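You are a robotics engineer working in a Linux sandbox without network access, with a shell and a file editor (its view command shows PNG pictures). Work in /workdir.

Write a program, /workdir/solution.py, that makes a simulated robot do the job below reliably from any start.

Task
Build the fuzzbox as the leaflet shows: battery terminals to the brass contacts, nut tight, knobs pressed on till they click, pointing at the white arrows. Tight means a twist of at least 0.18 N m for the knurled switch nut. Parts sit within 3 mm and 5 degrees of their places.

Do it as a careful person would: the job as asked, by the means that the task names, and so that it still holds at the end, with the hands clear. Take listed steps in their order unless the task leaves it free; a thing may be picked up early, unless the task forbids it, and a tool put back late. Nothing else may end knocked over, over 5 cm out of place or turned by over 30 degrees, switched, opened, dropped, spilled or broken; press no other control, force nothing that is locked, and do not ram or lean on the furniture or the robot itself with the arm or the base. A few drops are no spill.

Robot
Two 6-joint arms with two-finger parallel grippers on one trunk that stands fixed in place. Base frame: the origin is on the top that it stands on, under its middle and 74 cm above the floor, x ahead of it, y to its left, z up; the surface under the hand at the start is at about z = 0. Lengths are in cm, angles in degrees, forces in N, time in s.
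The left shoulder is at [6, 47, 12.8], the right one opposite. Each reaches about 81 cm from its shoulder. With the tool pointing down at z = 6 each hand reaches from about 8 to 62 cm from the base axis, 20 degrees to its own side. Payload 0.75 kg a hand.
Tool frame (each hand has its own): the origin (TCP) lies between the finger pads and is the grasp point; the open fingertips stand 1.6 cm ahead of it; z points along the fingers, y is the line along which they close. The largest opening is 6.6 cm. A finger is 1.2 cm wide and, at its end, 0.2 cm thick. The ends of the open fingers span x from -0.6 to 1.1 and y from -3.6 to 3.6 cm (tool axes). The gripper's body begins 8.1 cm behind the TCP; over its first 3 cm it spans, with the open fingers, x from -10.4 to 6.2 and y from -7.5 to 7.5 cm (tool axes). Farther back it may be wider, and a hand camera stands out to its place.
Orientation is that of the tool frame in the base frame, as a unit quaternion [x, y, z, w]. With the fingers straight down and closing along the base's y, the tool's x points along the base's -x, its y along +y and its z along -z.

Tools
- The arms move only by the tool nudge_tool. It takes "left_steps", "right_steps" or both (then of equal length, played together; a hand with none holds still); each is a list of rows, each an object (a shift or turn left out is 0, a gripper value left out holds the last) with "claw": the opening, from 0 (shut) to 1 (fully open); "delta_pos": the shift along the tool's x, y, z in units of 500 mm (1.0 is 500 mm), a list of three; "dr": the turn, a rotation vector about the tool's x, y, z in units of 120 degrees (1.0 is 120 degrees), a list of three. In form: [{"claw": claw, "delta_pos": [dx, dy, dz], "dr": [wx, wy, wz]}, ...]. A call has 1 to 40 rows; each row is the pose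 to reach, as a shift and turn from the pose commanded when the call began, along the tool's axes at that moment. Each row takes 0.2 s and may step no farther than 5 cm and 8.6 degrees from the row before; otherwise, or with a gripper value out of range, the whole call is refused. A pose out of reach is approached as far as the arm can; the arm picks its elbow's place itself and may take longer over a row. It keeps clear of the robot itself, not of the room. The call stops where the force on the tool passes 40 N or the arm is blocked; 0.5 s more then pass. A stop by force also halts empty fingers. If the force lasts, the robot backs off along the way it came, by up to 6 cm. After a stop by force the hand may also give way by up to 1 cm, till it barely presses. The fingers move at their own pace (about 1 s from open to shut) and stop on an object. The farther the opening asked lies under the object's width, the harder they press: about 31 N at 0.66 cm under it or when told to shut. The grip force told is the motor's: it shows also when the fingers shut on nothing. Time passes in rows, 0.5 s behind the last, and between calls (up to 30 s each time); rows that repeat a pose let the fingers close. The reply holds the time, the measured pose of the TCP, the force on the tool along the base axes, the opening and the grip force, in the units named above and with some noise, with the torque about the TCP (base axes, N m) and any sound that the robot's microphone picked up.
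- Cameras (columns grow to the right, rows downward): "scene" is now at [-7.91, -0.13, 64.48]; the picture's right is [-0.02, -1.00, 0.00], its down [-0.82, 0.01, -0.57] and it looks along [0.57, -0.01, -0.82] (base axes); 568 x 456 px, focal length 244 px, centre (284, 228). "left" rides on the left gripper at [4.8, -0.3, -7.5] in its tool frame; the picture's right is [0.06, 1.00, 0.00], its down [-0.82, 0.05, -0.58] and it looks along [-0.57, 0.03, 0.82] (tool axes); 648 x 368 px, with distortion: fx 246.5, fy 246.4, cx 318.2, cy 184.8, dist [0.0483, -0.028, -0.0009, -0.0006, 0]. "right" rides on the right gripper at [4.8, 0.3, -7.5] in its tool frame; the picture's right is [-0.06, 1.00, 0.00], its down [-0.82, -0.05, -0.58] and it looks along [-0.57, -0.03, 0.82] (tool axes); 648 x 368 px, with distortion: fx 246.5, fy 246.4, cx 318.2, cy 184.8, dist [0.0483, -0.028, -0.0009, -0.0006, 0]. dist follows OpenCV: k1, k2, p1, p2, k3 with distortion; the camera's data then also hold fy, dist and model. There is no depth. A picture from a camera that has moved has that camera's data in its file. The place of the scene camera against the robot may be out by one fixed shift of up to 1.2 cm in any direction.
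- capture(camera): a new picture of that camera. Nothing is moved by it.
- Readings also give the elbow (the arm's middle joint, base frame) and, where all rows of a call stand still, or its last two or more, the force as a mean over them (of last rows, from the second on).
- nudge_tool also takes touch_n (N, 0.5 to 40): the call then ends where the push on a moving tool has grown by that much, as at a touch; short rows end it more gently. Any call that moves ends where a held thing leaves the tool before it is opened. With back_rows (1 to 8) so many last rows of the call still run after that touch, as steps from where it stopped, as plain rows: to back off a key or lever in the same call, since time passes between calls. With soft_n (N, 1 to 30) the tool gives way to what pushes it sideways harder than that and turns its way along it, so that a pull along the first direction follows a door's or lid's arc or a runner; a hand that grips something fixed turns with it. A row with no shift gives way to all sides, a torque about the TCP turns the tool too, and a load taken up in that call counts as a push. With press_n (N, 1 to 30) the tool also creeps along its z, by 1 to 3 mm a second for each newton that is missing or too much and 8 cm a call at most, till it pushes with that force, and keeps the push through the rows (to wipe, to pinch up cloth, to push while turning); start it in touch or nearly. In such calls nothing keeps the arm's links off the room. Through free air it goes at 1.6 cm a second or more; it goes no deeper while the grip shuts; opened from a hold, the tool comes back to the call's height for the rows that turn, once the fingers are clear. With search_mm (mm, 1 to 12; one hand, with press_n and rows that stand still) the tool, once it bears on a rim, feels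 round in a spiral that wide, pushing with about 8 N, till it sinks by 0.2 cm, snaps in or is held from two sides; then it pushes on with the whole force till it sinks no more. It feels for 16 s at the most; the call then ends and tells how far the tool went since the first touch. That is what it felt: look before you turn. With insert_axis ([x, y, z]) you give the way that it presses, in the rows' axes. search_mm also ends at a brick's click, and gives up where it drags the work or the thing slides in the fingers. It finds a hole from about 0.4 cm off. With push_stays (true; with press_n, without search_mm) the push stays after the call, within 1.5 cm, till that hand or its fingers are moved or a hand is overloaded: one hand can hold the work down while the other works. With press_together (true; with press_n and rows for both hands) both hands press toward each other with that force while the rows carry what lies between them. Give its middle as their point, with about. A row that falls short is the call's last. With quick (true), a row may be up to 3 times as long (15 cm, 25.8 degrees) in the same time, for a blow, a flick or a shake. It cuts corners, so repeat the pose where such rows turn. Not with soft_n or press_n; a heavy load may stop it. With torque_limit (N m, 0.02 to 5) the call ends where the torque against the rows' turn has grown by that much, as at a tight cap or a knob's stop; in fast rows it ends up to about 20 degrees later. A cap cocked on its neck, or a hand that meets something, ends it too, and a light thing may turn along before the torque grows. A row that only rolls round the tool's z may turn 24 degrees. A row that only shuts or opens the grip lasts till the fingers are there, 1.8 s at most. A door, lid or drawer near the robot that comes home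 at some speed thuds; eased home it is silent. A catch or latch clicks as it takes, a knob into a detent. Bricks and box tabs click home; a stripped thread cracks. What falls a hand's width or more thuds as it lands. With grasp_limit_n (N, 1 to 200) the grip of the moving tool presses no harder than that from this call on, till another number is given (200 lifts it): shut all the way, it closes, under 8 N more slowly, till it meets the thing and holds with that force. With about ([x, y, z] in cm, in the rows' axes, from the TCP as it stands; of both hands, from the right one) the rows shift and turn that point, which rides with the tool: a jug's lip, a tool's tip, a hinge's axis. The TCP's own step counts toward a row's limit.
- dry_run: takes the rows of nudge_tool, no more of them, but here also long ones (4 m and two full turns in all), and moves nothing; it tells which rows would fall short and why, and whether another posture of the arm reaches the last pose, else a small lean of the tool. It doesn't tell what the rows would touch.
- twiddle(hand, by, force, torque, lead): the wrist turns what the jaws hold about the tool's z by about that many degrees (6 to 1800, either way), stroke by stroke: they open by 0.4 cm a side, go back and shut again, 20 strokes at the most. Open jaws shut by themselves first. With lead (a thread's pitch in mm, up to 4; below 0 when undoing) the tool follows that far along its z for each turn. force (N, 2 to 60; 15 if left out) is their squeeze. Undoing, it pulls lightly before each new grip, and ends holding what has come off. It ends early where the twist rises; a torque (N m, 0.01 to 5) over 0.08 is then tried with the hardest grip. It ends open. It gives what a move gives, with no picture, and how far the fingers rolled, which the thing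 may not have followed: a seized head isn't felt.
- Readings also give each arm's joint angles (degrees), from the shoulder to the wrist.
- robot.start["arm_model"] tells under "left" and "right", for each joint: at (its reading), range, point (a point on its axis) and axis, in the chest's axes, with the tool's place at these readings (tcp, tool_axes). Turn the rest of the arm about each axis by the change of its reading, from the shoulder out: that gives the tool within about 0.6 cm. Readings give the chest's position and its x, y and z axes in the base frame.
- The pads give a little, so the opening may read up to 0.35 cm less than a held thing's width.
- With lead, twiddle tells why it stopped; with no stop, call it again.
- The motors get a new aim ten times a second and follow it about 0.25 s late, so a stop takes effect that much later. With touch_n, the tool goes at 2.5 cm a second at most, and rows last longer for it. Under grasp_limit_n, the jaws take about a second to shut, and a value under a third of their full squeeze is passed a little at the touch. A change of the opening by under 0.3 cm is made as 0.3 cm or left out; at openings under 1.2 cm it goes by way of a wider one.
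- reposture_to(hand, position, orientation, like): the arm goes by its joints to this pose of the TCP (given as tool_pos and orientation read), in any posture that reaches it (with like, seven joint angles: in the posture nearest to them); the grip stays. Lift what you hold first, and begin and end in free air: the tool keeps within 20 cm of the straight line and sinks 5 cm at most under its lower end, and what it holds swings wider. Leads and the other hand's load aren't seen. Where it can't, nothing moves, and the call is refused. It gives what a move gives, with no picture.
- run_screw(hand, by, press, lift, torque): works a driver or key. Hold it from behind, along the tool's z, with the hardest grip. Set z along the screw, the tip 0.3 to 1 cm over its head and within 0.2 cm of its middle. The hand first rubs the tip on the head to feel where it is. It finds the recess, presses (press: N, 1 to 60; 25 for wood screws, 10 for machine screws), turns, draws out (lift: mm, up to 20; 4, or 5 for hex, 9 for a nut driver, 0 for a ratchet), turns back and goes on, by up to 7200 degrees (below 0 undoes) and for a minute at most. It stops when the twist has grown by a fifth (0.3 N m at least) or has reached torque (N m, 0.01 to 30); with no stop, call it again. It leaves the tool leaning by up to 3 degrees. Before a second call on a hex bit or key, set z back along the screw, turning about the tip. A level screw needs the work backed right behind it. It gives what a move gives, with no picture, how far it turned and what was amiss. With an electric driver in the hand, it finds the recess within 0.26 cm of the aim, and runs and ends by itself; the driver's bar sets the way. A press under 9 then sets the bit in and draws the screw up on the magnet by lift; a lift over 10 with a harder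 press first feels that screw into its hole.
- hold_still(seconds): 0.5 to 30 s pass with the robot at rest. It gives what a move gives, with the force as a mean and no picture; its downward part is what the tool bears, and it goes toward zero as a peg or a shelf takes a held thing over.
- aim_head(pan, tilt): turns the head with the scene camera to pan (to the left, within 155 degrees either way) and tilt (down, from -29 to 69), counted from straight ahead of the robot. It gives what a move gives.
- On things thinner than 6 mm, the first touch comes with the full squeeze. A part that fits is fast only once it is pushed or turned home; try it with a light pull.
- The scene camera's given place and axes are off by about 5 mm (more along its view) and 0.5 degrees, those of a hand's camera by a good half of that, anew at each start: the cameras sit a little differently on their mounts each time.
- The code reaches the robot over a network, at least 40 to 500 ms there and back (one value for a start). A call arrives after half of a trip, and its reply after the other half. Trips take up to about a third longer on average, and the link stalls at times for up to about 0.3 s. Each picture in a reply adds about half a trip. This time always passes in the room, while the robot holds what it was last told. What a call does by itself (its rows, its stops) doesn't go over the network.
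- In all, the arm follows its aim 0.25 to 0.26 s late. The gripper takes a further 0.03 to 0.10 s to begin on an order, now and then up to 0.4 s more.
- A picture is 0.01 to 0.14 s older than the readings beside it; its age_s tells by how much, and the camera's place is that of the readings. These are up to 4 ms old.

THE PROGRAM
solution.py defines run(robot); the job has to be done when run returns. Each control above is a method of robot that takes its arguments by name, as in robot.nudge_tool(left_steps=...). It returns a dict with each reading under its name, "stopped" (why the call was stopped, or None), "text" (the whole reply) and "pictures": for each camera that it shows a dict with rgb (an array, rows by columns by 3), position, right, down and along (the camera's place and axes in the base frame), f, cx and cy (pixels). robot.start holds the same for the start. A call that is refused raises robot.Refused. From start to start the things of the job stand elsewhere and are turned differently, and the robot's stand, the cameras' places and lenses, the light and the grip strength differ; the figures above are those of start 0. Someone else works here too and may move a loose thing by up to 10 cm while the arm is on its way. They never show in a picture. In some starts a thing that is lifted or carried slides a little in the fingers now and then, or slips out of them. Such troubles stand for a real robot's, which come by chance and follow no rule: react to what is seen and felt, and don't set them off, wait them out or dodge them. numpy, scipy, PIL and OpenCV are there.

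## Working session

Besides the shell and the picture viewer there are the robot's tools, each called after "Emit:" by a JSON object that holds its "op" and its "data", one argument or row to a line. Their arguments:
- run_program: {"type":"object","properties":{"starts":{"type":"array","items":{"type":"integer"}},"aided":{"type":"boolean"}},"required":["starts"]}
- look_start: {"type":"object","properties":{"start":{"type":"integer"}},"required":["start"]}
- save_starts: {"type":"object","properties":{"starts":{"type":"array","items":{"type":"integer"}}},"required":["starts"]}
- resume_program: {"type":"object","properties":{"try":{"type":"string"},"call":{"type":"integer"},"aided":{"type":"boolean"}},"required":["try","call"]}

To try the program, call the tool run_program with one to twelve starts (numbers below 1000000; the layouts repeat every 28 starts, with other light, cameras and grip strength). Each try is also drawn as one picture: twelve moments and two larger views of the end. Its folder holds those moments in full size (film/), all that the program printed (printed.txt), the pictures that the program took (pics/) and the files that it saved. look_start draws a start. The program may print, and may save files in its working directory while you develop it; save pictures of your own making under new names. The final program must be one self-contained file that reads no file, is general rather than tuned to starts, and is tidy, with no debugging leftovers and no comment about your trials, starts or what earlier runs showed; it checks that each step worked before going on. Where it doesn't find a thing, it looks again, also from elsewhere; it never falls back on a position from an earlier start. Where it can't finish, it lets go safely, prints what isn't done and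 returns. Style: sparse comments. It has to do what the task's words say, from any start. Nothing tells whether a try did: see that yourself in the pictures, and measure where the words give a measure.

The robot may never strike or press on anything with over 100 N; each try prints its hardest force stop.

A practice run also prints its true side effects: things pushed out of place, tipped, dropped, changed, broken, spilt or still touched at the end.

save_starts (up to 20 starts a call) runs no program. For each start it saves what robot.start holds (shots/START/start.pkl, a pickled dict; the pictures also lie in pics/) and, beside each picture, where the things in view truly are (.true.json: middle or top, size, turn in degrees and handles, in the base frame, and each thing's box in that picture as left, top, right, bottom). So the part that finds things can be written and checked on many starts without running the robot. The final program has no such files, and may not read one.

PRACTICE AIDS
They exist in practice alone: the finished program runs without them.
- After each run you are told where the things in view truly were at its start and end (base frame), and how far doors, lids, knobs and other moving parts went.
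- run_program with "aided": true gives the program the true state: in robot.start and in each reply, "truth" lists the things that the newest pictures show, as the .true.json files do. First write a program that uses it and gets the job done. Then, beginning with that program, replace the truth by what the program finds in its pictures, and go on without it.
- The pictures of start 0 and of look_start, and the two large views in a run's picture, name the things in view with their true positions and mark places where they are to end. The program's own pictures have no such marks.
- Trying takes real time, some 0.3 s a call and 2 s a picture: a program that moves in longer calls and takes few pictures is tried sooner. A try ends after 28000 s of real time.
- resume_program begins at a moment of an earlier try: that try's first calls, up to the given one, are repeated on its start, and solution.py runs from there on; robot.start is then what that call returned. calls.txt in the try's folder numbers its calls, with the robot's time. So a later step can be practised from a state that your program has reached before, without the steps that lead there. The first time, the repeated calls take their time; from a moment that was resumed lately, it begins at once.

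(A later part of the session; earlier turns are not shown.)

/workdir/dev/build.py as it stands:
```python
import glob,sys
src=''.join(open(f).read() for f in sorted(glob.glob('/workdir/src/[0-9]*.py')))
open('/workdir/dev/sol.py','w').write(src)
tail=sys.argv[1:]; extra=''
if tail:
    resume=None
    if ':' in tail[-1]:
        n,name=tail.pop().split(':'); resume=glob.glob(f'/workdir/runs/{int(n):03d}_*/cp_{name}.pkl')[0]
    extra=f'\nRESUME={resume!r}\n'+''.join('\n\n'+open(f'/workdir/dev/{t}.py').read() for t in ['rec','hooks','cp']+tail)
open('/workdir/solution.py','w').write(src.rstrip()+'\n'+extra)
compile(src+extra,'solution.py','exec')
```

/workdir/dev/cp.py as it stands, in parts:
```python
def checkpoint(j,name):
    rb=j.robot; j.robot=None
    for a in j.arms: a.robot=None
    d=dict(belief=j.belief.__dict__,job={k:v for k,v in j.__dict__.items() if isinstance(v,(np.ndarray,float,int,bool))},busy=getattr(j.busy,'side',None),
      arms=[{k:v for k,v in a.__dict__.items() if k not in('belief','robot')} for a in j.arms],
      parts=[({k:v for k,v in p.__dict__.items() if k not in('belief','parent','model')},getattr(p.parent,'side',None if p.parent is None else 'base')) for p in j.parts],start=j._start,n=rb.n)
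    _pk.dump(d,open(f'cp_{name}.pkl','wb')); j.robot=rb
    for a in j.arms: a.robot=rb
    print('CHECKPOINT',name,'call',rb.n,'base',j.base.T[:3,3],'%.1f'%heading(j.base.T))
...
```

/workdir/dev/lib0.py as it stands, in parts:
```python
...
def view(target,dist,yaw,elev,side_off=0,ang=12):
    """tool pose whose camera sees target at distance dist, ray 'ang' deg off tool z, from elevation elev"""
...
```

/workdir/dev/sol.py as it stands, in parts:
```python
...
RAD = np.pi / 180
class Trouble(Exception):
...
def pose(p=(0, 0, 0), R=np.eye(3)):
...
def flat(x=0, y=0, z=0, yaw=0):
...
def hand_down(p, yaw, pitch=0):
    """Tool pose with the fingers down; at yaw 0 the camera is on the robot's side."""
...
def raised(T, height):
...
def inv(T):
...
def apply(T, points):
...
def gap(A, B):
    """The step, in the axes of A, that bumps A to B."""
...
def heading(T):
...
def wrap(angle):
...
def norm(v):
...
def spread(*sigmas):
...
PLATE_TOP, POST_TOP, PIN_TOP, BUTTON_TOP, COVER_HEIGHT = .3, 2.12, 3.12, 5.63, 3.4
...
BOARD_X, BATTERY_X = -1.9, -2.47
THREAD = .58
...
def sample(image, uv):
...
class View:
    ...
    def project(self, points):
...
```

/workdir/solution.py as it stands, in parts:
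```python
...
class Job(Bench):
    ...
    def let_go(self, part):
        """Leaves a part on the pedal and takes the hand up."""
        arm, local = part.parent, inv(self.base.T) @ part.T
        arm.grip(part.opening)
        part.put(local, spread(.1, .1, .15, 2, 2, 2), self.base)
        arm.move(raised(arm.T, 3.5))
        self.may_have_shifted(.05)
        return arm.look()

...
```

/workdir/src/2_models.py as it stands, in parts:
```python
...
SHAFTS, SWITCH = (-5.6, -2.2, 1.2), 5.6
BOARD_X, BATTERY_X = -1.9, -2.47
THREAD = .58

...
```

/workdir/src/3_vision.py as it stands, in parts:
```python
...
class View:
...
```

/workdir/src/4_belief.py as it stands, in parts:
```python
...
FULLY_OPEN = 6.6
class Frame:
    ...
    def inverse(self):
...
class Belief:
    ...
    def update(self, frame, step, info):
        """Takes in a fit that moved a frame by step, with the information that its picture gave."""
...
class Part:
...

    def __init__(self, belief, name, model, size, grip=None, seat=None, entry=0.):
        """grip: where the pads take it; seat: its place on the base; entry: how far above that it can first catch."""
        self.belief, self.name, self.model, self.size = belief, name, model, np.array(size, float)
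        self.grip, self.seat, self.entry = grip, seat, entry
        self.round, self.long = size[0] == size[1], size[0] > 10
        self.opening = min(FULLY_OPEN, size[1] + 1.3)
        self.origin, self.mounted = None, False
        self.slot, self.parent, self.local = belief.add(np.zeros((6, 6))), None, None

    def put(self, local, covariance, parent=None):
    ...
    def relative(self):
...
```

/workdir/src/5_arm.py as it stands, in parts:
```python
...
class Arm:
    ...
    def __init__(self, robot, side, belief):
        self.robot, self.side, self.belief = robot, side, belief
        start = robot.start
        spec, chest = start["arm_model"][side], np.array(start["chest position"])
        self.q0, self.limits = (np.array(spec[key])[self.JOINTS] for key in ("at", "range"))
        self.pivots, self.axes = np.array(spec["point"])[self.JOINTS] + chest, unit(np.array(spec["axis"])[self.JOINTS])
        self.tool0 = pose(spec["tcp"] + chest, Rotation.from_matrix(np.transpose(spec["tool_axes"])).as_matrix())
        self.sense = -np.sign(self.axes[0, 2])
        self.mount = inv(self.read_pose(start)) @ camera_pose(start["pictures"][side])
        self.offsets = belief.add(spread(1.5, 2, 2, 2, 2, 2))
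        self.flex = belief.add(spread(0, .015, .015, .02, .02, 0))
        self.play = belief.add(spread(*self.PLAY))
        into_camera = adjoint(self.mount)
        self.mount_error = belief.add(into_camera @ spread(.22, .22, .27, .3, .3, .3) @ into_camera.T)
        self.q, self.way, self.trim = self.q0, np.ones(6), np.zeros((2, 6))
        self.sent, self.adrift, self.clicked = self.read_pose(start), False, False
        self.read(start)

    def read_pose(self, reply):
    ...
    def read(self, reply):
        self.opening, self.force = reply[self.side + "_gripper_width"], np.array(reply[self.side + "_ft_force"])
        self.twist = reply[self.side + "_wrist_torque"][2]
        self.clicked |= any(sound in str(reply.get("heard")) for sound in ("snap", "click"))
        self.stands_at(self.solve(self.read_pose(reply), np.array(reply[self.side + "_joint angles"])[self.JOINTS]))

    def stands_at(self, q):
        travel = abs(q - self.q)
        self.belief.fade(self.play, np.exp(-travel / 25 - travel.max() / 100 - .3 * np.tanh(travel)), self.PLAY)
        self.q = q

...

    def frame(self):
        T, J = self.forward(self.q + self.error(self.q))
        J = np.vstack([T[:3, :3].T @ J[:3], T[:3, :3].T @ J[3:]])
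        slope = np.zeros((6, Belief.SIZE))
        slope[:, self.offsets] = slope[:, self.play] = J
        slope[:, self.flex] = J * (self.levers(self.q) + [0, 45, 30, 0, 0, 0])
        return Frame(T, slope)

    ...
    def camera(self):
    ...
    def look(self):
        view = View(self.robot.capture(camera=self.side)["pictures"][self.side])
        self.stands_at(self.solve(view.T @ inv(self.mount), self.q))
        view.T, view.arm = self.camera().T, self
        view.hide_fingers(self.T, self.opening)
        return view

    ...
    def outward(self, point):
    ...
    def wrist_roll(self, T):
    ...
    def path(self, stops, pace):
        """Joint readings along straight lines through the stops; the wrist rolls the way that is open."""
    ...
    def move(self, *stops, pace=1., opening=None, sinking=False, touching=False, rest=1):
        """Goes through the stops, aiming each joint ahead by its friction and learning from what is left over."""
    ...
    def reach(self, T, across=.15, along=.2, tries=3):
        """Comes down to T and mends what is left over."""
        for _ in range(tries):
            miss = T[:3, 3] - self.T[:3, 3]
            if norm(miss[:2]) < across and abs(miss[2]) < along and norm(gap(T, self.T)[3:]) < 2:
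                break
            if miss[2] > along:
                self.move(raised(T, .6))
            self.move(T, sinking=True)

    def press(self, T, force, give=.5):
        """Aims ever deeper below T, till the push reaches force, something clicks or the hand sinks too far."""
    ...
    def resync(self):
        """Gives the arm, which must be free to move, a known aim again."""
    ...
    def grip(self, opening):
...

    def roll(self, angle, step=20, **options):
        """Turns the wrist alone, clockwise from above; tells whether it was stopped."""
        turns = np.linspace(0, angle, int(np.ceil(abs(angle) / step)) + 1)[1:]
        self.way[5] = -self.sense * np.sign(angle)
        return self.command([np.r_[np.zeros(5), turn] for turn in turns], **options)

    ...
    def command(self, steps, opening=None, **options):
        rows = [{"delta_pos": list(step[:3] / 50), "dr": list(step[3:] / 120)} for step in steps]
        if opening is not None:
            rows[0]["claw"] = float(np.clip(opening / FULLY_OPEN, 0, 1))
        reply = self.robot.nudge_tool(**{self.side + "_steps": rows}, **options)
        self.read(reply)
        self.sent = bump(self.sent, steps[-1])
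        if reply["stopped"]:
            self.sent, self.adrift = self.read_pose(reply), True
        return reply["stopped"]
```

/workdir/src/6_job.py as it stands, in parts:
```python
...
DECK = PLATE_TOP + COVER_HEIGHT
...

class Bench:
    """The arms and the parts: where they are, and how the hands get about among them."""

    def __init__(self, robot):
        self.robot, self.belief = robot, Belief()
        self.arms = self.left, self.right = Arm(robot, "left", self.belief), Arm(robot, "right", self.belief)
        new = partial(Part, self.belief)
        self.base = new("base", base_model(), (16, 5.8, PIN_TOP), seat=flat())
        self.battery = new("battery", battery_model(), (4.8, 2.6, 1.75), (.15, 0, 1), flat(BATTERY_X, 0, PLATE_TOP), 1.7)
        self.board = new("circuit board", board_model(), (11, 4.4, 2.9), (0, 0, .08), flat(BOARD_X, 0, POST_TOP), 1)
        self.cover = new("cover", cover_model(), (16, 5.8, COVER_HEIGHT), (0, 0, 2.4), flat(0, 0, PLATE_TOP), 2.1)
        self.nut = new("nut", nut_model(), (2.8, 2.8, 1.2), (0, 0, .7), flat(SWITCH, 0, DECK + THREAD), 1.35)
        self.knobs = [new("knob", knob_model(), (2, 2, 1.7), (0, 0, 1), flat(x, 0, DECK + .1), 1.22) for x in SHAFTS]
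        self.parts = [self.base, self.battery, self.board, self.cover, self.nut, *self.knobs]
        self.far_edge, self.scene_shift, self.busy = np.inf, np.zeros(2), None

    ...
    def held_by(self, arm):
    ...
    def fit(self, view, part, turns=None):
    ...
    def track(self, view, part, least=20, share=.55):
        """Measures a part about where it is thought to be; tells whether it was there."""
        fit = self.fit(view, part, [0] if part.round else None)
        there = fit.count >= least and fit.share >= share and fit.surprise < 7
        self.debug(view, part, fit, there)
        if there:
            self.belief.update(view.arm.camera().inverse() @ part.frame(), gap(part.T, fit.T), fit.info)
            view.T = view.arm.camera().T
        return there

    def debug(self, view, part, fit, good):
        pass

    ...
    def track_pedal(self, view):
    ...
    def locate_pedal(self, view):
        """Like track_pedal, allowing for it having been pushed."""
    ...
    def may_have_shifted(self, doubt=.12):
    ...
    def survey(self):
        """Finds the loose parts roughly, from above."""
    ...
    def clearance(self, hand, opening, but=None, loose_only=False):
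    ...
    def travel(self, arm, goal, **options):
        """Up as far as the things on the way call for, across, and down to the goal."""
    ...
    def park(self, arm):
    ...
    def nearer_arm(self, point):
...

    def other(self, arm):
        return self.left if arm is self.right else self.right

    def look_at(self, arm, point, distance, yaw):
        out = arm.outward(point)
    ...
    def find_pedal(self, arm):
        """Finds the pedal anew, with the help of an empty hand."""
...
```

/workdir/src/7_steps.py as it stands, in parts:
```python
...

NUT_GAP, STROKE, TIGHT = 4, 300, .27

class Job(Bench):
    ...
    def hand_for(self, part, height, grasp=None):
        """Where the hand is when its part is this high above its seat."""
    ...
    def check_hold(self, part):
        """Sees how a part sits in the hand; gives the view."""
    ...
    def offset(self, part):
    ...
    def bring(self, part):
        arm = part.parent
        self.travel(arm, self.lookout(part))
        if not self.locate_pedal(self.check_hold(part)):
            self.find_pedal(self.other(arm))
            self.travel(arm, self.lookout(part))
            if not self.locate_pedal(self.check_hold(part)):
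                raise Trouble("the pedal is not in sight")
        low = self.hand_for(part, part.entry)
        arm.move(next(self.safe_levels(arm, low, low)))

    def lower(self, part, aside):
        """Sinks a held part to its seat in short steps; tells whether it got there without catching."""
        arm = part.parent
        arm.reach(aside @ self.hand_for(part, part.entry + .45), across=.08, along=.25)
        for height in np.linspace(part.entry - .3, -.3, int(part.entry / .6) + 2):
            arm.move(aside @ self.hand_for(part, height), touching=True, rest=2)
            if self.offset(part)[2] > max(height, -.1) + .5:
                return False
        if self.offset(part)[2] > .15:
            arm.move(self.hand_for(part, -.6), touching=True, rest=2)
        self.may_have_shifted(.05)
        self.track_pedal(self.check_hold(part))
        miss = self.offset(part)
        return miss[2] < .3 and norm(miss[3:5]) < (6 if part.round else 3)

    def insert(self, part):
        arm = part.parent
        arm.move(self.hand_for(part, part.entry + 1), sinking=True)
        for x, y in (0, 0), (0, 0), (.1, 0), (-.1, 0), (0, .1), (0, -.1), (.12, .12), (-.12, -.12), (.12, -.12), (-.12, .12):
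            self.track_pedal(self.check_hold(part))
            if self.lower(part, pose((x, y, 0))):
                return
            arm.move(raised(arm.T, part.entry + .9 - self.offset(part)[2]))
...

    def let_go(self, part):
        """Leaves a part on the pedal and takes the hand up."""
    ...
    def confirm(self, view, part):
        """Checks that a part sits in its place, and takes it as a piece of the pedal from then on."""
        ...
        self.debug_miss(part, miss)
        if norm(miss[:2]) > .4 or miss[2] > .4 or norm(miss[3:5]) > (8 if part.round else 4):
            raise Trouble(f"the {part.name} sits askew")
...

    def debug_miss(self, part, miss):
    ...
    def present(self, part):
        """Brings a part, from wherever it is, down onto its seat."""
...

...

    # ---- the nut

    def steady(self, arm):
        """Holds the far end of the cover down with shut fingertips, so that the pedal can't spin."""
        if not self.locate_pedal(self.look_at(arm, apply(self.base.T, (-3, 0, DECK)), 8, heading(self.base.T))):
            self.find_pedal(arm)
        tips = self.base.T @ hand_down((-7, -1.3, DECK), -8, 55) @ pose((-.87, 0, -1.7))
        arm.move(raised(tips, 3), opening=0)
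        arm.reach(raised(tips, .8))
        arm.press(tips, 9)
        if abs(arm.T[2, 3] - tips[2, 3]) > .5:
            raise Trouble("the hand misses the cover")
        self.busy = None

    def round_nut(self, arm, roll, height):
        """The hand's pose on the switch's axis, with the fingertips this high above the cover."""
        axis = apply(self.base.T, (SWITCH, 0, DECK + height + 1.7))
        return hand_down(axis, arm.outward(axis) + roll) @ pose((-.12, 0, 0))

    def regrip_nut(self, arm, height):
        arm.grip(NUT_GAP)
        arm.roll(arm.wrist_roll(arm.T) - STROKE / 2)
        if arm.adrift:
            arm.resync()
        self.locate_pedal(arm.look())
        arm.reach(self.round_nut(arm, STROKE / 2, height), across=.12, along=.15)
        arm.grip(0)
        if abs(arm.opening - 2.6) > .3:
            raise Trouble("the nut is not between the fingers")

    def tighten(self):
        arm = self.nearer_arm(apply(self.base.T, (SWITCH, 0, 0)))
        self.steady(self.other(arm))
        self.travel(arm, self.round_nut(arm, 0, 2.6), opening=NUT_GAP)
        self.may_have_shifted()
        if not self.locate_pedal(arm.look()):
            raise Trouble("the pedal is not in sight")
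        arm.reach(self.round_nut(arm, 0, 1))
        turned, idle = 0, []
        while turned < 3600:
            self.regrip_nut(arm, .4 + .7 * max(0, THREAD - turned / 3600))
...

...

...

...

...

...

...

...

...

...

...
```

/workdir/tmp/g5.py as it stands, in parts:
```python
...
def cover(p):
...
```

View /workdir/runs/022_start4/film.png

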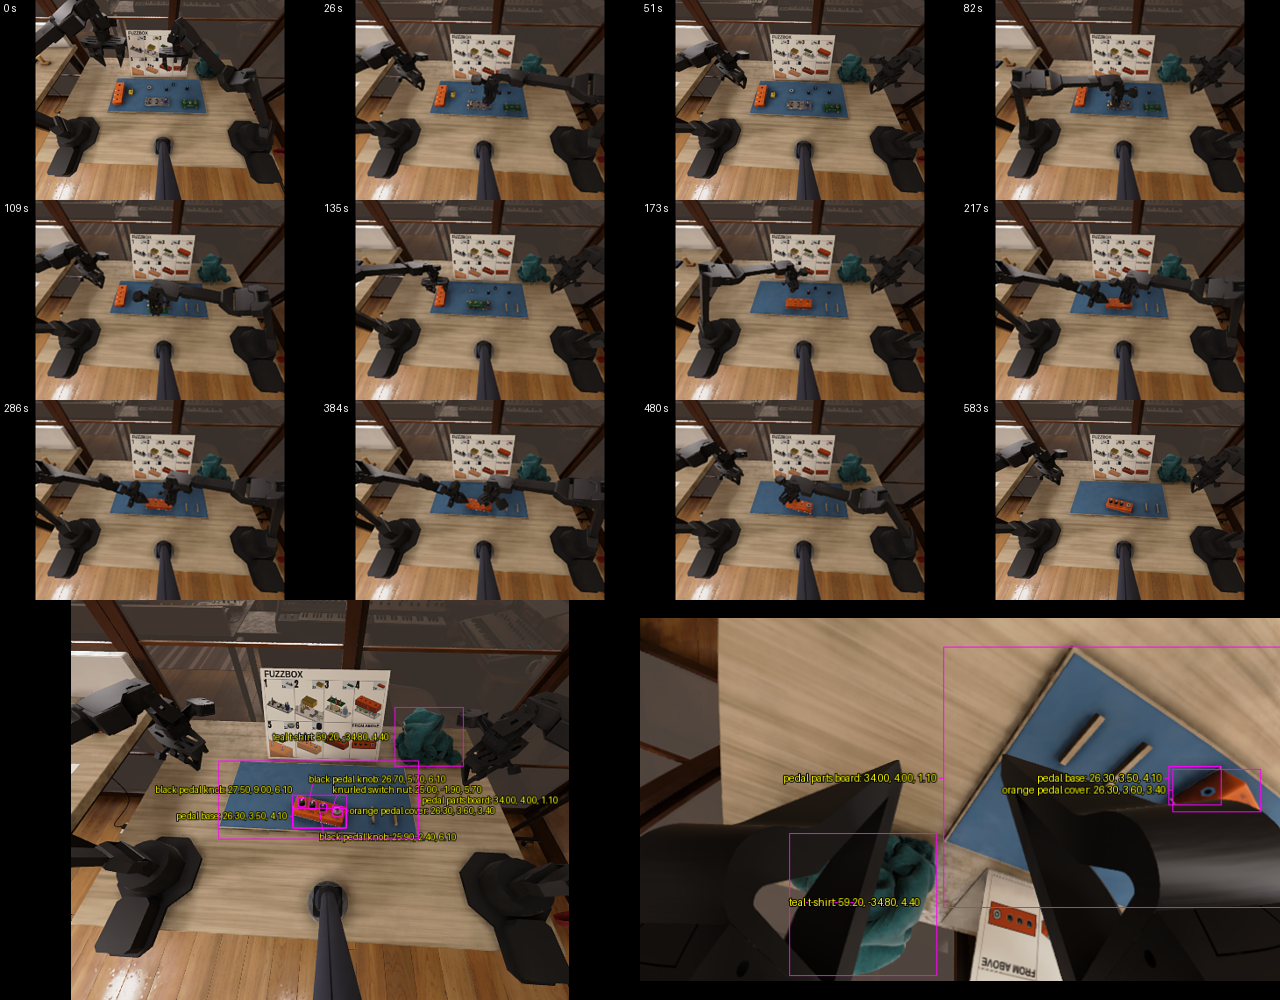

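```bash
cd /workdir; python3 tmp/p1.py | grep -v held | head -50
```

```text
22:4 248 0 mat fit 0.3 line -0.6
22:4 250 0 mat fit 1.3 line -0.1
22:4 255 0 mat fit 2.1 line -0.4
22:4 271 0 right fit 0.3 line -1.4 0.003 14 truth -3  others []
22:4 278 0 base fit -0.4 line -3.4 0.003 14 truth -3  others []
22:4 281 1 mat fit -2.3 line -0.5
22:4 283 1 mat fit -0.4 line -0.7
22:4 286 1 mat fit -0.2 line -1.7
22:4 302 1 right fit -3.9 line -6.5 0.003 14 truth 0  others ['-3.4']
22:4 304 1 right fit -2.6 line -3.6 0.002 14 truth 0  others ['-6.6']
22:4 306 1 right fit -1.2 line -1.9 0.003 14 truth 0  others ['-53.8']
22:4 312 1 base fit 1.0 line 0.9 0.003 14 truth 0  others ['-3.0']
22:4 315 2 mat fit 0.1 line -0.5
22:4 317 2 mat fit 1.0 line -0.4
22:4 320 2 mat fit 1.6 line -0.2
22:4 336 2 right fit 5.3 line 5.4 0.003 14 truth 0  others ['-3.1', '0.6']
22:4 338 2 right fit 1.9 line 1.5 0.003 14 truth 0  others ['2.9', '0.4']
22:4 340 2 right fit 0.8 line -0.1 0.008 14 truth 0  others ['74.1', '0.2']
22:4 346 2 base fit 0.9 line 0.1 0.002 14 truth 0  others ['-2.0', '0.3']
22:5 264 0 mat fit 1.1 line -0.1
22:5 266 0 mat fit 2.2 line 0.1
22:5 271 0 mat fit 2.9 line 0.0
22:5 284 0 right fit 3.4 line 4.0 0.010 14 truth -1  others []
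22:5 286 0 right fit 1.7 line 1.3 0.005 14 truth -1  others []
22:5 288 0 right fit -0.2 line -1.7 0.002 14 truth -1  others []
22:5 297 0 base fit 0.2 line -1.8 0.001 14 truth -1  others []
22:5 300 1 mat fit 2.5 line 0.7
22:5 302 1 mat fit 2.3 line 0.8
22:5 305 1 mat fit 2.8 line 1.4
22:5 319 1 right fit 0.5 line -2.4 0.003 14 truth -3  others ['-1.3']
22:5 322 1 base fit -0.0 line -1.7 0.001 14 truth -3  others ['-1.6']
22:5 325 2 mat fit -1.7 line -0.5
22:5 328 2 mat fit -0.5 line -0.5
22:5 332 2 mat fit 0.4 line -0.9
22:5 347 2 right fit 0.8 line -1.0 0.002 14 truth -1  others ['0.3', '-2.6']
22:5 352 2 base fit 0.1 line -1.1 0.002 14 truth -1  others ['-2.3', '-2.4']
```

```bash
cd /workdir; python3 - <<'E'
import re
def sub(f,a,b,n=1):
    s=open(f).read(); assert s.count(a)>=1,(f,a); assert n==0 or s.count(a)==n,(f,a,s.count(a)); open(f,'w').write(s.replace(a,b))
A,J,S,B='src/5_arm.py','src/6_job.py','src/7_steps.py','src/4_belief.py'
# --- arm
sub(A,"self.sent, self.adrift, self.clicked = self.read_pose(start), False, False","self.sent, self.adrift, self.clicked, self.twin = self.read_pose(start), True, False, None")
sub(A,'''        if reply["stopped"]:
            self.sent, self.adrift = self.read_pose(reply), True
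''','''        if reply["stopped"]:
            self.twin.read(reply)
            for arm in (self, self.twin):
                arm.sent, arm.adrift = arm.read_pose(reply), True
''')
sub(A,"norm(gap(T, self.T)[3:]) < 2:","norm(gap(T, self.T)[3:]) < 1.5:")
sub(A,"            if miss[2] > along:\n","            if miss[2] > along or norm(gap(T, self.T)[3:5]) > 1.2:\n")
sub(A,'''    def roll(self, angle, step=20, **options):
        """Turns the wrist alone, clockwise from above; tells whether it was stopped."""''','''    def roll(self, angle, step=20, sink=0., **options):
        """Turns the wrist alone, clockwise from above; tells whether it was stopped."""''')
sub(A,"np.r_[np.zeros(5), turn]","np.array([0, 0, sink, 0, 0, turn])")
sub(J,'''        new = partial(Part, self.belief)
''','''        self.left.twin, self.right.twin = self.right, self.left
        new = partial(Part, self.belief)
''')
sub(J,'''    def other(self, arm):
        return self.left if arm is self.right else self.right

''','')
sub(S,"self.other(arm)","arm.twin",0)
# --- pointer
sub(J,'''

class Bench:''','''

def pointer_slant(view, T):
    """The same, finely, for a pose that is nearly right; 0 if the line isn't plainly seen."""
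    along, across, turn = np.linspace(.15, .8, 14), np.linspace(-.34, .34, 35), 0
    for _ in range(3):
        uv = view.project(apply(T, np.stack(np.broadcast_arrays(across, along[:, None], 1.72), -1)))
        grey = sample(view.image, uv).min(2)
        white = np.maximum(grey - .35 * grey.max(1, keepdims=True) - .65 * np.percentile(grey, 20), 0)
        middles = white @ across / np.maximum(white.sum(1), 1e-6)
        slope, aside = np.polyfit(along, middles, 1)
        T, turn = T @ flat(aside, yaw=-np.arctan(slope) / RAD), turn - np.arctan(slope) / RAD
    plain = np.std(middles - slope * along) < .015 and white.max(1).min() > 30 and abs(turn) < 15
    return turn if plain else 0


class Bench:''')
sub(J,'''            view.T = view.arm.camera().T
        return there
''','''            view.T = view.arm.camera().T
            if part in self.knobs:
                part.turn(pointer_slant(view, fit.T) + gap(part.T, fit.T)[5])
        return there
''')
sub(B,'''    def frame(self):
        own =''','''    def turn(self, angle):
        self.belief.x[self.slot][5] += angle

    def frame(self):
        own =''')
sub(B,'''seat=None, entry=0.):
        """grip: where the pads take it; seat: its place on the base; entry: how far above that it can first catch."""''','''seat=None, entry=0., slack=0.):
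        """grip: where the pads take it; seat: its place on the base; entry, slack: how far above that it can catch."""''')
sub(B,"self.grip, self.seat, self.entry = grip, seat, entry","self.grip, self.seat, self.entry, self.slack = grip, seat, entry, slack")
sub(J,"flat(BATTERY_X, 0, PLATE_TOP), 1.7)","flat(BATTERY_X, 0, PLATE_TOP), 1.7, .45)")
sub(J,"(0, 0, .08), flat(BOARD_X, 0, POST_TOP), 1)","(0, 0, -.15), flat(BOARD_X, 0, POST_TOP), 1, .3)")
sub(J,"flat(0, 0, PLATE_TOP), 2.1)","flat(0, 0, PLATE_TOP), 2.1, .25)")
sub(J,"DECK + THREAD), 1.35)","DECK + THREAD), 1.35, .5)")
sub(J,"flat(x, 0, DECK + .1), 1.22)","flat(x, 0, DECK + .1), 1.22, .7)")
E
sed -n '/def track(/,/def debug/p' src/6_job.py
```

```text
    def track(self, view, part, least=20, share=.55):
        """Measures a part about where it is thought to be; tells whether it was there."""
        fit = self.fit(view, part, [0] if part.round else None)
        there = fit.count >= least and fit.share >= share and fit.surprise < 7
        self.debug(view, part, fit, there)
        if there:
            self.belief.update(view.arm.camera().inverse() @ part.frame(), gap(part.T, fit.T), fit.info)
            view.T = view.arm.camera().T
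            if part in self.knobs:
                part.turn(pointer_slant(view, fit.T) + gap(part.T, fit.T)[5])
        return there

    def debug(self, view, part, fit, good):
```

```bash
cd /workdir; cat > dev/ed.py <<'E'
A,J,S,B,V,P,M='src/5_arm.py','src/6_job.py','src/7_steps.py','src/4_belief.py','src/3_vision.py','src/3b_plan.py','src/2_models.py'
def sub(f,a,b,n=1):
    s=open(f).read(); assert s.count(a)>=1,(f,a); assert n==0 or s.count(a)==n,(f,a,s.count(a)); open(f,'w').write(s.replace(a,b))
def between(f,a,b,new):
    s=open(f).read(); i=s.index(a); j=s.index(b,i+1) if b else len(s); open(f,'w').write(s[:i]+new+s[j:])
E
python3 - <<'E'
import sys; sys.path.insert(0,'dev')
from ed import *
between(J,"        if there:\n            self.belief.update(view.arm","    def debug(",'''        if there:
            seen = inv(view.T) @ fit.T @ flat(yaw=pointer_slant(view, fit.T) if part in self.knobs else 0)
            self.belief.update(view.arm.camera().inverse() @ part.frame(), gap(part.T, fit.T), fit.info)
            view.T = view.arm.camera().T
            if part in self.knobs:
                part.turn(gap(part.T, view.T @ seen)[5])
        return there

''')
sub(A,'''        self.clicked |= any(sound in str(reply.get("heard")) for sound in ("snap", "click"))
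''','''        self.listen(reply)
''')
sub(A,'''    def stands_at(self, q):''','''    def listen(self, reply):
        self.clicked |= any(sound in str(reply.get("heard")) for sound in ("snap", "click"))

    def stands_at(self, q):''')
sub(A,'''        view = View(self.robot.capture(camera=self.side)["pictures"][self.side])
''','''        reply = self.robot.capture(camera=self.side)
        self.listen(reply)
        view = View(reply["pictures"][self.side])
''')
between(S,"    def lower(self","    def insert(",'''    def lower(self, part, aside):
        """Sinks a held part to its seat in short steps; tells whether it got there without catching."""
        arm, floor = part.parent, .3 if part in self.knobs else -.65
        arm.reach(aside @ self.hand_for(part, part.entry + .45), across=.08, along=.25)
        arm.clicked = False
        for height in np.linspace(part.entry - .2, floor, int((part.entry - floor) / .5) + 1):
            arm.move(aside @ self.hand_for(part, height), touching=True, rest=2)
            if arm.force[2] > 10 or self.offset(part)[2] > height + .5:
                break
        if self.offset(part)[2] > part.slack + .3:
            return False
        self.may_have_shifted(.05)
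        self.track_pedal(self.check_hold(part))
        miss = self.offset(part)
        return miss[2] < part.slack and norm(miss[3:5]) < (6 if part.round else 3)

''')
sub(S,"miss[2] > .4 or norm(miss[3:5])","miss[2] > min(part.slack + .15, .6) or norm(miss[3:5])")
between(S,"    # ---- the nut",None,'''    # ---- the nut

    def steady(self, arm):
        """Holds the far end of the cover down with shut fingertips, so that the pedal can't spin."""
        if not self.locate_pedal(self.look_at(arm, apply(self.base.T, (-3, 0, DECK)), 8, heading(self.base.T))):
            self.find_pedal(arm)
        tips = self.base.T @ hand_down((-7, -1.3, DECK), -8, 55) @ pose((-.87, 0, -1.7))
        arm.move(raised(tips, 3), opening=0)
        arm.reach(raised(tips, .8))
        arm.press(tips, 10)
        if abs(arm.T[2, 3] - tips[2, 3]) > .5:
            raise Trouble("the hand misses the cover")
        self.busy = None
        return tips

    def switch(self):
        return apply(self.base.T, (SWITCH, 0, DECK))

    def round_nut(self, arm, axis, roll, height):
        """The hand's pose on the switch's axis, with the fingertips this high above the cover."""
        return hand_down(axis + (0, 0, height + 1.7), arm.outward(axis) + roll)

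    def regrip_nut(self, arm, axis):
        arm.grip(NUT_GAP)
        arm.roll(arm.wrist_roll(arm.T) - STROKE / 2)
        if arm.adrift:
            arm.resync()
        if self.locate_pedal(arm.look()) and norm(self.switch() - axis) > .45:
            axis[:] = self.switch()
        height = .45 + .7 * max(0, THREAD - PITCH * self.turned / 360)
        arm.reach(self.round_nut(arm, axis, STROKE / 2, height), across=.15, along=.2)
        arm.grip(0)
        if abs(arm.opening - 2.6) > .3:
            raise Trouble("the nut is not between the fingers")

    def run_down(self, arm, axis):
        """Turns the nut stroke by stroke, till it meets resistance."""
        for _ in range(15):
            self.regrip_nut(arm, axis)
            far_to_go = self.turned + 2 * STROKE < 360 * THREAD / PITCH
            stopped = arm.roll(STROKE, 20 if far_to_go else 10, sink=.8, torque_limit=.14)
            self.turned += STROKE / 2 - arm.wrist_roll(arm.T)
            if stopped:
                return
        raise Trouble("the nut doesn't take the thread")

    def snug_up(self, arm, axis):
        """Turns the nut by a few degrees at a time; tells whether it got tight."""
        self.regrip_nut(arm, axis)
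        twists = [0]
        while min(twists[-2:]) < TIGHT and arm.wrist_roll(arm.T) > STROKE / 2 - 70:
            arm.roll(8 if twists[-1] < .12 else 3 if twists[-1] < TIGHT else 1)
            twists.append(arm.twist)
        print("turned", self.turned, "twists", twists)
        return min(twists[-2:]) >= TIGHT

    def tighten(self):
        arm = self.nearer_arm(self.switch())
        tips = self.steady(arm.twin)
        self.travel(arm, self.round_nut(arm, self.switch(), 0, 2.6), opening=NUT_GAP)
        self.may_have_shifted()
        if not self.locate_pedal(arm.look()):
            raise Trouble("the pedal is not in sight")
        axis = self.switch()
        arm.reach(self.round_nut(arm, axis, 0, 1))
        for _ in range(4):
            self.run_down(arm, axis)
            arm.twin.press(tips, 10)
            if self.snug_up(arm, axis):
                break
        else:
            raise Trouble("the nut doesn't get tight")
        self.clear_hands()
        self.nut.put(flat(SWITCH, 0, DECK), spread(.03, .03, .3, .3, .3, 1), self.base)
        view = self.look_at(arm, self.switch(), 8, 0)
        if self.locate_pedal(view) and self.track(view, self.nut) and self.nut.relative[2, 3] > DECK + .5:
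            raise Trouble("the nut binds before it is down")
        print("nut height", self.nut.relative[2, 3] - DECK)

    # ---- the knobs

    def press_in_grip(self, knob):
        """Pushes a knob down its shaft, keeping it pointed at its arrow."""
        arm = knob.parent
        start, shaft, depth = arm.T, pose(knob.T[:3, 3]), 0
        for _ in range(22):
            askew = self.offset(knob)[5]
            if arm.clicked or arm.force[2] > 31 or arm.T[2, 3] < start[2, 3] - 1.1:
                return
            depth += .35 * (abs(askew) < 2)
            turn = wrap(heading(arm.T) - heading(start)) - askew * (abs(askew) > .7)
            arm.move(raised(shaft @ flat(yaw=turn) @ inv(shaft) @ start, -depth), touching=True, rest=2)
            if not arm.clicked:
                self.track_pedal(self.check_hold(knob))

    def press_with_tips(self, arm, knob):
        tips = pose(apply(self.base.T @ knob.seat, (0, 0, knob.size[2])), arm.T[:3, :3]) @ pose((-.37, 0, -1.7))
        arm.move(raised(tips, 1.5), opening=0)
        arm.reach(raised(tips, .7))
        arm.press(tips, 33)
        arm.move(raised(tips, 3), opening=knob.opening)
        return arm.look()

    def press_on(self, knob):
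        self.present(knob)
        arm = knob.parent
        self.press_in_grip(knob)
        view = self.let_go(knob)
        if not arm.clicked:
            self.confirm(view, knob)
            view = self.press_with_tips(arm, knob)
        if not arm.clicked:
            raise Trouble("the knob doesn't click")
        knob.mounted = True
        self.track_pedal(view)
        self.track(view, knob)
        self.debug_miss(knob, self.offset(knob))

    # ---- the whole

    def put_back(self, part):
        arm = part.parent
        there = part.origin @ inv(part.relative)
        self.travel(arm, raised(there, 1.5))
        arm.press(raised(there, 1), 7, give=1.6)
        arm.grip(part.opening)
        arm.move(raised(arm.T, 3))

    def clear_hands(self):
        """Empties the hands and takes them away."""
        for arm in self.arms:
            part = self.held_by(arm)
            if part and arm.opening > .5 and norm(self.offset(part)[:3]) < .8:
                self.let_go(part)
            elif part:
                if arm.opening > .5:
                    self.put_back(part)
                part.parent = part.local = None
            elif self.clearance(arm.T, arm.opening) < .5:
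                if arm.opening > .5:
                    arm.grip(min(FULLY_OPEN, arm.opening + 1.4))
                arm.move(raised(arm.T, 3))
        for arm in self.arms:
            self.park(arm)

    def attempt(self, step, *parts):
        for _ in range(4):
            try:
                return step(*parts)
            except Trouble as trouble:
                print("trouble:", trouble)
                self.clear_hands()
        raise Trouble("gave up")

    def build(self):
        if self.base.local is None:
            self.attempt(self.calibrate)
            self.survey()
            self.stage("a")
        for part in self.battery, self.board, self.cover, self.nut:
            if not part.mounted:
                self.attempt(self.mount, part)
                self.stage(part.name[:3])
        if not self.turned:
            self.attempt(self.tighten)
            self.stage("tight")
        for i, knob in enumerate(self.knobs):
            if not knob.mounted:
                self.attempt(self.press_on, knob)
                self.stage(f"k{i}")
        self.clear_hands()

    def stage(self, name):
        pass


def run(robot):
    Job(robot).build()
''')
sub(S,"NUT_GAP, STROKE, TIGHT = 4, 300, .27","NUT_GAP, STROKE, TIGHT = 4, 300, .3")
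sub(M,"THREAD = .58","THREAD, PITCH = .58, .1")
sub(J,"self.far_edge, self.scene_shift, self.busy = np.inf, np.zeros(2), None","self.far_edge, self.scene_shift, self.busy, self.turned = np.inf, np.zeros(2), None, 0.")
sub('dev/cp.py',"if k not in('belief','robot')","if k not in('belief','robot','twin')")
E
python3 dev/build.py full && echo ok
```

```text
ok
```

```bash
cd /workdir; python3 - <<'E'
import sys; sys.path.insert(0,'dev')
from ed import *
sub(S,'''        part.put(local, spread(.1, .1, .15, 2, 2, 2), self.base)
''','''        part.put(local, spread(.1, .1, .15, 2, 2, 2), self.base)
        part.mounted = part in self.knobs and arm.clicked
''')
sub(S,'''    def press_on(self, knob):
''','''    def press_on(self, knob):
        if knob.mounted:
            return
''')
sub(S,'''        if self.offset(part)[2] > part.slack + .3:
            return False
''','''        if part in self.knobs and arm.clicked:
            return True
        if self.offset(part)[2] > part.slack + .3:
            return False
''')
sub(S,'''            self.confirm(view, knob)
            view = self.press_with_tips(arm, knob)
''','''            self.confirm(view, knob)
            knob.mounted = False
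            view = self.press_with_tips(arm, knob)
''')
E
python3 dev/build.py full && python3 -m pyflakes solution.py 2>/dev/null | head
```

```text
(no output)
```

Emit:
{"op": "run_program", "data": {
  "starts": [0,1,2,6,7,8,9,10,11,12,13,16]
}}

```text
start 0: the program ran to its end; ended at 313 s after 219 calls; force stops 0; side effects: pedal cover is still touched; pedal nut is still touched; picture: runs/023_start0/film.png
truly, at the start (base frame, cm): yellow pedal battery middle [43.2, 20.1, 2.0], turned 105.0 degrees; fuzz circuit board middle [26.5, -17.0, 3.6], turned -90.0 degrees; orange pedal cover middle [16.6, 15.5, 2.4], turned -64.0 degrees; knurled switch nut middle [36.3, 12.4, 1.7], turned -55.0 degrees; black pedal knob middle [37.5, -2.0, 2.0], turned -65.0 degrees; black pedal knob middle [34.6, -7.4, 2.0], turned 103.0 degrees; black pedal knob middle [41.5, -15.0, 2.0], turned -137.0 degrees; pedal base middle [27.5, 4.0, 4.1], turned -90.0 degrees; pedal parts board middle [34.0, 4.0, 1.1], turned -90.0 degrees; fuzzbox leaflet middle [59.8, -1.9, 13.3], turned -90.0 degrees; teal t-shirt middle [59.2, -34.8, 4.4], its own corners (two of the hem, then the upper outer ends) [[49.8, -35.6, 0.3], [60.2, -32.9, 0.2], [51.1, -47.6, 1.2], [52.3, -28.8, 0.1]], the middle of its top edge [70.2, -38.0, 0.5], 12% lying open
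truly, at the end (base frame, cm): fuzz circuit board middle [27.4, 5.9, 5.0], turned -90.0 degrees; orange pedal cover middle [27.5, 3.9, 3.4], turned -90.0 degrees; knurled switch nut middle [27.5, -1.6, 6.3], turned -89.0 degrees; black pedal knob middle [34.6, -7.4, 2.0], turned 103.0 degrees; black pedal knob middle [41.5, -15.0, 2.0], turned -137.0 degrees; pedal base middle [27.5, 4.0, 4.1], turned -89.0 degrees; pedal parts board middle [34.0, 4.0, 1.1], turned -90.0 degrees; fuzzbox leaflet middle [59.8, -1.9, 13.3], turned -90.0 degrees
0.04 -0.    0.02  0.01 -0.04  0.12]
[207] t=295.7 L  [26.28 11.56  9.7 ] y-98 err [ 0.13 -0.1   0.31] [-0.1 -0.1  0.2] f [ 0.6 -0.6  3. ] w 0.0   
[208] t=297.2 Ls [26.28 11.56  7.5 ] y-98 err [0.1  0.02 0.16] [-0.4 -0.1  0.3] f [-0.3 -0.8  2. ] w 0.0   
[209] t=298.5 Lt [26.28 11.56  6.4 ] y-98 err [ 0.17 -0.15  0.45] [-0.9 -0.3  0.5] f [ 0.7 -0.9  6.1] w 0.0   
[210] t=299.9 Lt [26.28 11.56  6.05] y-98 err [ 0.23 -0.25  0.8 ] [-1.2 -0.3  0.7] f [-2.2  1.8 10.8] w 0.0   
[211] t=303.9 R  [27.47 -1.93  9.33] y65 err [-0.15 -0.36 -0.22] [-0.4  0.4  0. ] f [-2.  -5.8 -0.3] w 3.98   
  [212] right cover ok  n=149/152 sh=0.98 su=1.0 [-0.12 -0.04 -0.05 -0.09 -0.06  0.08]
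[213] t=305.6 Rs [27.46 -1.83  7.73] y65 err [-0.02 -0.03  0.07] [0.2 0.  0.1] f [0.8 0.5 2.2] w 3.98   
[214] R grip 4.0 -> 3.98 f [ 1.9  3.2 -0.3]  
[215] R roll -150 -> 149 tw -0.02 w 3.98 z 7.77 f [-0.3  1.3  0.4]  
  [216] right cover ok  n=103/107 sh=0.96 su=0.9 [ 0.07  0.03 -0.02 -0.12 -0.01  0.02]
[217] t=311.0 Rs [27.46 -1.83  7.58] y-145 err [-0.04  0.02  0.12] [ 0.  -0.2  0.1] f [-2.1 -4.   1.5] w 3.98   
[218] R grip 0.0 -> 2.63 f [1.7 3.8 2.4]  
Traceback (most recent call last):
  File "solution.py", line 1626, in run
    j.build()
    ~~~~~~~^^
  File "solution.py", line 1533, in build
    self.attempt(self.tighten)
    ~~~~~~~~~~~~^^^^^^^^^^^^^^
  File "solution.py", line 1517, in attempt
    return step(*parts)
  File "solution.py", line 1432, in tighten
    self.run_down(arm, axis)
    ~~~~~~~~~~~~~^^^^^^^^^^^
  File "solution.py", line 1406, in run_down
    stopped = arm.roll(STROKE, 20 if far_to_go else 10, sink=.8, torque_limit=.14)
  File "solution.py", line 1593, in g
    r=f(self,*a,**k); print(fmt(self,a,k,r)); return r
  File "solution.py", line 872, in roll
    return self.command([np.array([0, 0, sink, 0, 0, turn]) for turn in turns], **options)
           ~~~~~~~~~~~~^^^^^^^^^^^^^^^^^^^^^^^^^^^^^^^^^^^^^^^^^^^^^^^^^^^^^^^^^^^^^^^^^^^
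  File "solution.py", line 891, in command
    reply = self.robot.nudge_tool(**{self.side + "_steps": rows}, **options)
  File "solution.py", line 1563, in call
    r=getattr(s._r,name)(**k); s.log.append(dict(name=name,args=k,reply=s._pack(r),n=s.n)); s.last=r; return r
Refused: row 1 steps farther than a row can; nothing moved

cpu 23.270224084

start 1: the program ran to its end; ended at 89 s after 44 calls; force stops 0; side effects: none; picture: runs/023_start1/film.png
truly, at the start (base frame, cm): yellow pedal battery middle [39.9, 26.5, 2.0], turned -142.0 degrees; fuzz circuit board middle [26.5, -17.0, 3.6], turned -90.0 degrees; orange pedal cover middle [18.7, 16.2, 2.7], turned 180.0 degrees; knurled switch nut middle [35.6, 12.8, 1.7], turned 75.0 degrees; black pedal knob middle [42.5, -5.5, 2.0], turned -44.0 degrees; black pedal knob middle [37.5, -7.8, 2.0], turned -105.0 degrees; black pedal knob middle [39.3, -15.6, 2.0], turned -121.0 degrees; pedal base middle [27.5, 4.0, 4.1], turned -90.0 degrees; pedal parts board middle [34.0, 4.0, 1.1], turned -90.0 degrees; fuzzbox leaflet middle [60.3, 7.3, 13.3], turned -90.0 degrees
truly, at the end (base frame, cm): yellow pedal battery middle [39.9, 26.5, 2.0], turned -142.0 degrees; fuzz circuit board middle [26.5, -17.0, 3.6], turned -90.0 degrees; orange pedal cover middle [18.7, 16.2, 2.7], turned 180.0 degrees; knurled switch nut middle [35.6, 12.8, 1.7], turned 75.0 degrees; black pedal knob middle [42.5, -5.5, 2.0], turned -44.0 degrees; black pedal knob middle [37.5, -7.8, 2.0], turned -105.0 degrees; black pedal knob middle [39.3, -15.6, 2.0], turned -121.0 degrees; teal t-shirt middle [59.2, -34.8, 4.4], its own corners (two of the hem, then the upper outer ends) [[49.8, -35.6, 0.3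], [60.2, -32.9, 0.2], [51.1, -47.6, 1.2], [52.3, -28.8, 0.1]], the middle of its top edge [70.2, -38.0, 0.5], 12% lying open; pedal base middle [27.5, 4.0, 4.1], turned -90.0 degrees; pedal parts board middle [34.0, 4.0, 1.1], turned -90.0 degrees
 left base ok  n=383/412 sh=0.93 su=1.9 [ 0.14  0.05 -0.01  0.29 -0.02 -0.04]
[24] t=48.6 L  [27. 35. 20.] y-30 err [ 0.14 -0.04 -0.08] [ 0.3 -0.   0.3] f [ 0.9  0.6 -3.5] w 6.6   
CHECKPOINT a call 25 base [27.72  3.69  1.36] -90.0
[26] t=51.2 L  [40.46 24.89  9.85] y-17 err [-0.2  -0.37  0.16] [-0.2  0.1 -0.1] f [-4.5  3.4 -1.2] w 6.6   
  [27] left battery ok  n=46/62 sh=0.74 su=6.7 [-1.3   0.39  0.98 -0.56 -1.07  0.09]
[28] t=56.1 L  [39.17 25.56  5.98] y38 err [ 0.13  0.04 -0.  ] [ 0.  -0.2 -0.2] f [ 5.4 -3.5 -0.4] w 3.89   
  [29] left battery BAD n=63/115 sh=0.55 su=5.8 [ 0.15 -0.22 -0.43  0.25 -0.47  0.44]
trouble: the battery has moved
[30] t=58.9 L  [27. 35. 20.] y-30 err [ 0.03  0.17 -0.  ] [-0.1  0.1 -0.1] f [ 3.3 -2.2  0.1] w 3.89   
[31] t=61.4 L  [39.75 24.98  9.98] y-17 err [ 0.01 -0.05  0.04] [-0.  -0.3  0.1] f [-4.4  4.3  0.7] w 3.89   
[32] L grip 6.6 -> 6.6 f [ 0.  -0.2 -0.6]  
  [33] left battery BAD n=46/72 sh=0.64 su=5.5 [-1.25  0.39  0.64 -0.51 -0.91 -0.75]
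  [33] left battery BAD n=46/72 sh=0.64 su=5.5 [-1.25  0.39  0.64 -0.51 -0.91 -0.75]
trouble: the battery is not where it was
[34] t=69.0 L  [27. 35. 20.] y-30 err [-0.05  0.15  0.17] [0.2 0.2 0. ] f [ 3.  -1.7  0.3] w 6.6   
[36] t=71.6 L  [40.46 24.89  9.85] y-17 err [-0.01 -0.06  0.12] [ 0.1 -0.1 -0.1] f [-5.   4.  -0.2] w 6.6   
  [37] left battery BAD n=49/77 sh=0.64 su=4.6 [-1.19  0.3   0.51 -0.35 -0.74 -0.01]
  [37] left battery BAD n=49/77 sh=0.64 su=4.6 [-1.19  0.3   0.51 -0.35 -0.74 -0.01]
trouble: the battery is not where it was
[38] t=77.9 L  [27. 35. 20.] y-30 err [0.03 0.03 0.08] [ 0.1 -0.1 -0.1] f [ 4.2 -2.7  1.6] w 6.6   
[40] t=80.5 L  [40.46 24.89  9.85] y-17 err [-0.13 -0.09 -0.05] [-0.1 -0.1  0.1] f [-5.   3.9 -0.8] w 6.6   
  [41] left battery ok  n=50/76 sh=0.66 su=4.9 [-1.22  0.28  0.56 -0.38 -0.79  0.85]
[42] t=85.8 L  [39.24 25.55  5.99] y38 err [ 0.04 -0.05  0.09] [ 0.1  0.  -0.2] f [ 5.3 -3.7 -0.8] w 3.89   
  [43] left battery BAD n=61/119 sh=0.51 su=7.7 [ 0.1  -0.2  -0.63  0.67 -0.47  0.29]
trouble: the battery has moved
[44] t=88.6 L  [27. 35. 20.] y-30 err [-0.11 -0.02  0.02] [-0.3 -0.2  0. ] f [ 0.2 -1.6 -4.2] w 3.89   
Traceback (most recent call last):
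  File "solution.py", line 1626, in run
    j.build()
    ~~~~~~~^^
  File "solution.py", line 1530, in build
    self.attempt(self.mount, part)
    ~~~~~~~~~~~~^^^^^^^^^^^^^^^^^^
  File "solution.py", line 1521, in attempt
    raise Trouble("gave up")
<run_path>.Trouble: gave up

cpu 17.402196614

start 2: the program ran to its end; ended at 312 s after 196 calls; force stops 0; side effects: pedal cover is still touched; pedal nut is still touched; picture: runs/023_start2/film.png
truly, at the start (base frame, cm): yellow pedal battery middle [37.3, 16.5, 2.0], turned 153.0 degrees; fuzz circuit board middle [26.5, -17.0, 3.6], turned -90.0 degrees; orange pedal cover middle [38.5, 28.7, 2.8], turned -20.0 degrees; knurled switch nut middle [43.3, 13.2, 1.7], turned -92.0 degrees; black pedal knob middle [35.2, -2.0, 2.0], turned -49.0 degrees; black pedal knob middle [40.2, -6.1, 2.0], turned -24.0 degrees; black pedal knob middle [43.5, -12.2, 2.0], turned 140.0 degrees; pedal base middle [27.5, 4.0, 4.1], turned -90.0 degrees; pedal parts board middle [34.0, 4.0, 1.1], turned -90.0 degrees; fuzzbox leaflet middle [59.2, 1.8, 13.3], turned -91.0 degrees; teal t-shirt middle [59.2, -34.8, 4.4], its own corners (two of the hem, then the upper outer ends) [[49.8, -35.6, 0.3], [60.2, -32.9, 0.2], [51.1, -47.6, 1.2], [52.3, -28.8, 0.1]], the middle of its top edge [70.2, -38.0, 0.5], 12% lying open
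truly, at the end (base frame, cm): fuzz circuit board middle [27.4, 5.7, 5.0], turned -90.0 degrees; orange pedal cover middle [27.4, 3.8, 3.4], turned -90.0 degrees; knurled switch nut middle [27.5, -1.9, 6.3], turned 12.0 degrees; black pedal knob middle [35.2, -2.0, 2.0], turned -49.0 degrees; pedal base middle [27.4, 3.7, 4.1], turned -90.0 degrees; pedal parts board middle [34.0, 4.0, 1.1], turned -90.0 degrees; fuzzbox leaflet middle [59.2, 1.8, 13.3], turned -91.0 degrees
-0.1 -0.1 -0. ] f [ 0.5 -1.2  1.9] w 0.0   
[184] t=293.0 Ls [26.43 11.42  7.45] y-98 err [-0.04 -0.01 -0.01] [-0.4 -0.   0.1] f [ 0.3 -0.7  1.3] w 0.0   
[185] t=294.5 Lt [26.43 11.42  6.35] y-98 err [ 0.16 -0.15  0.39] [-0.8 -0.3  0.3] f [ 0.1 -0.7  6.3] w 0.0   
[186] t=295.9 Lt [26.43 11.42  6.  ] y-98 err [ 0.25 -0.22  0.72] [-1.1 -0.4  0.7] f [ 0.6 -0.7  8.7] w 0.0   
[187] t=297.4 Lt [26.43 11.42  5.65] y-98 err [ 0.3  -0.26  1.06] [-1.4 -0.9  0.6] f [-0.2  0.4 12.7] w 0.0   
[188] t=301.5 R  [27.57 -2.07  9.29] y64 err [-0.33  0.1   0.19] [ 0.2 -0.2 -0.1] f [0.9 0.8 2.2] w 4.0   
  [189] right cover ok  n=161/188 sh=0.86 su=1.7 [-0.19 -0.14 -0.08 -0.15 -0.07  0.02]
[190] t=303.5 Rs [27.51 -1.93  7.69] y65 err [-0.18  0.09 -0.05] [-0.2 -0.1 -0. ] f [0.5 1.5 2.5] w 4.0   
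[191] t=304.7 Rs [27.51 -1.93  7.69] y65 err [-0.12  0.03  0.06] [-0.5  0.2 -0. ] f [-3.9 -7.2 -1.1] w 4.0   
[192] R grip 4.0 -> 4.0 f [0.6 4.  0.1]  
[193] R roll -150 -> 149 tw 0.02 w 4.0 z 7.70 f [ 2.3  5.1 -0.2]  
  [194] right cover ok  n=106/113 sh=0.94 su=1.9 [ 0.13 -0.06 -0.01 -0.23  0.11  0.13]
[195] R grip 0.0 -> 2.51 f [1.1 2.  0.4]  
Traceback (most recent call last):
  File "solution.py", line 1626, in run
    j.build()
    ~~~~~~~^^
  File "solution.py", line 1533, in build
    self.attempt(self.tighten)
    ~~~~~~~~~~~~^^^^^^^^^^^^^^
  File "solution.py", line 1517, in attempt
    return step(*parts)
  File "solution.py", line 1432, in tighten
    self.run_down(arm, axis)
    ~~~~~~~~~~~~~^^^^^^^^^^^
  File "solution.py", line 1406, in run_down
    stopped = arm.roll(STROKE, 20 if far_to_go else 10, sink=.8, torque_limit=.14)
  File "solution.py", line 1593, in g
    r=f(self,*a,**k); print(fmt(self,a,k,r)); return r
  File "solution.py", line 872, in roll
    return self.command([np.array([0, 0, sink, 0, 0, turn]) for turn in turns], **options)
           ~~~~~~~~~~~~^^^^^^^^^^^^^^^^^^^^^^^^^^^^^^^^^^^^^^^^^^^^^^^^^^^^^^^^^^^^^^^^^^^
  File "solution.py", line 891, in command
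    reply = self.robot.nudge_tool(**{self.side + "_steps": rows}, **options)
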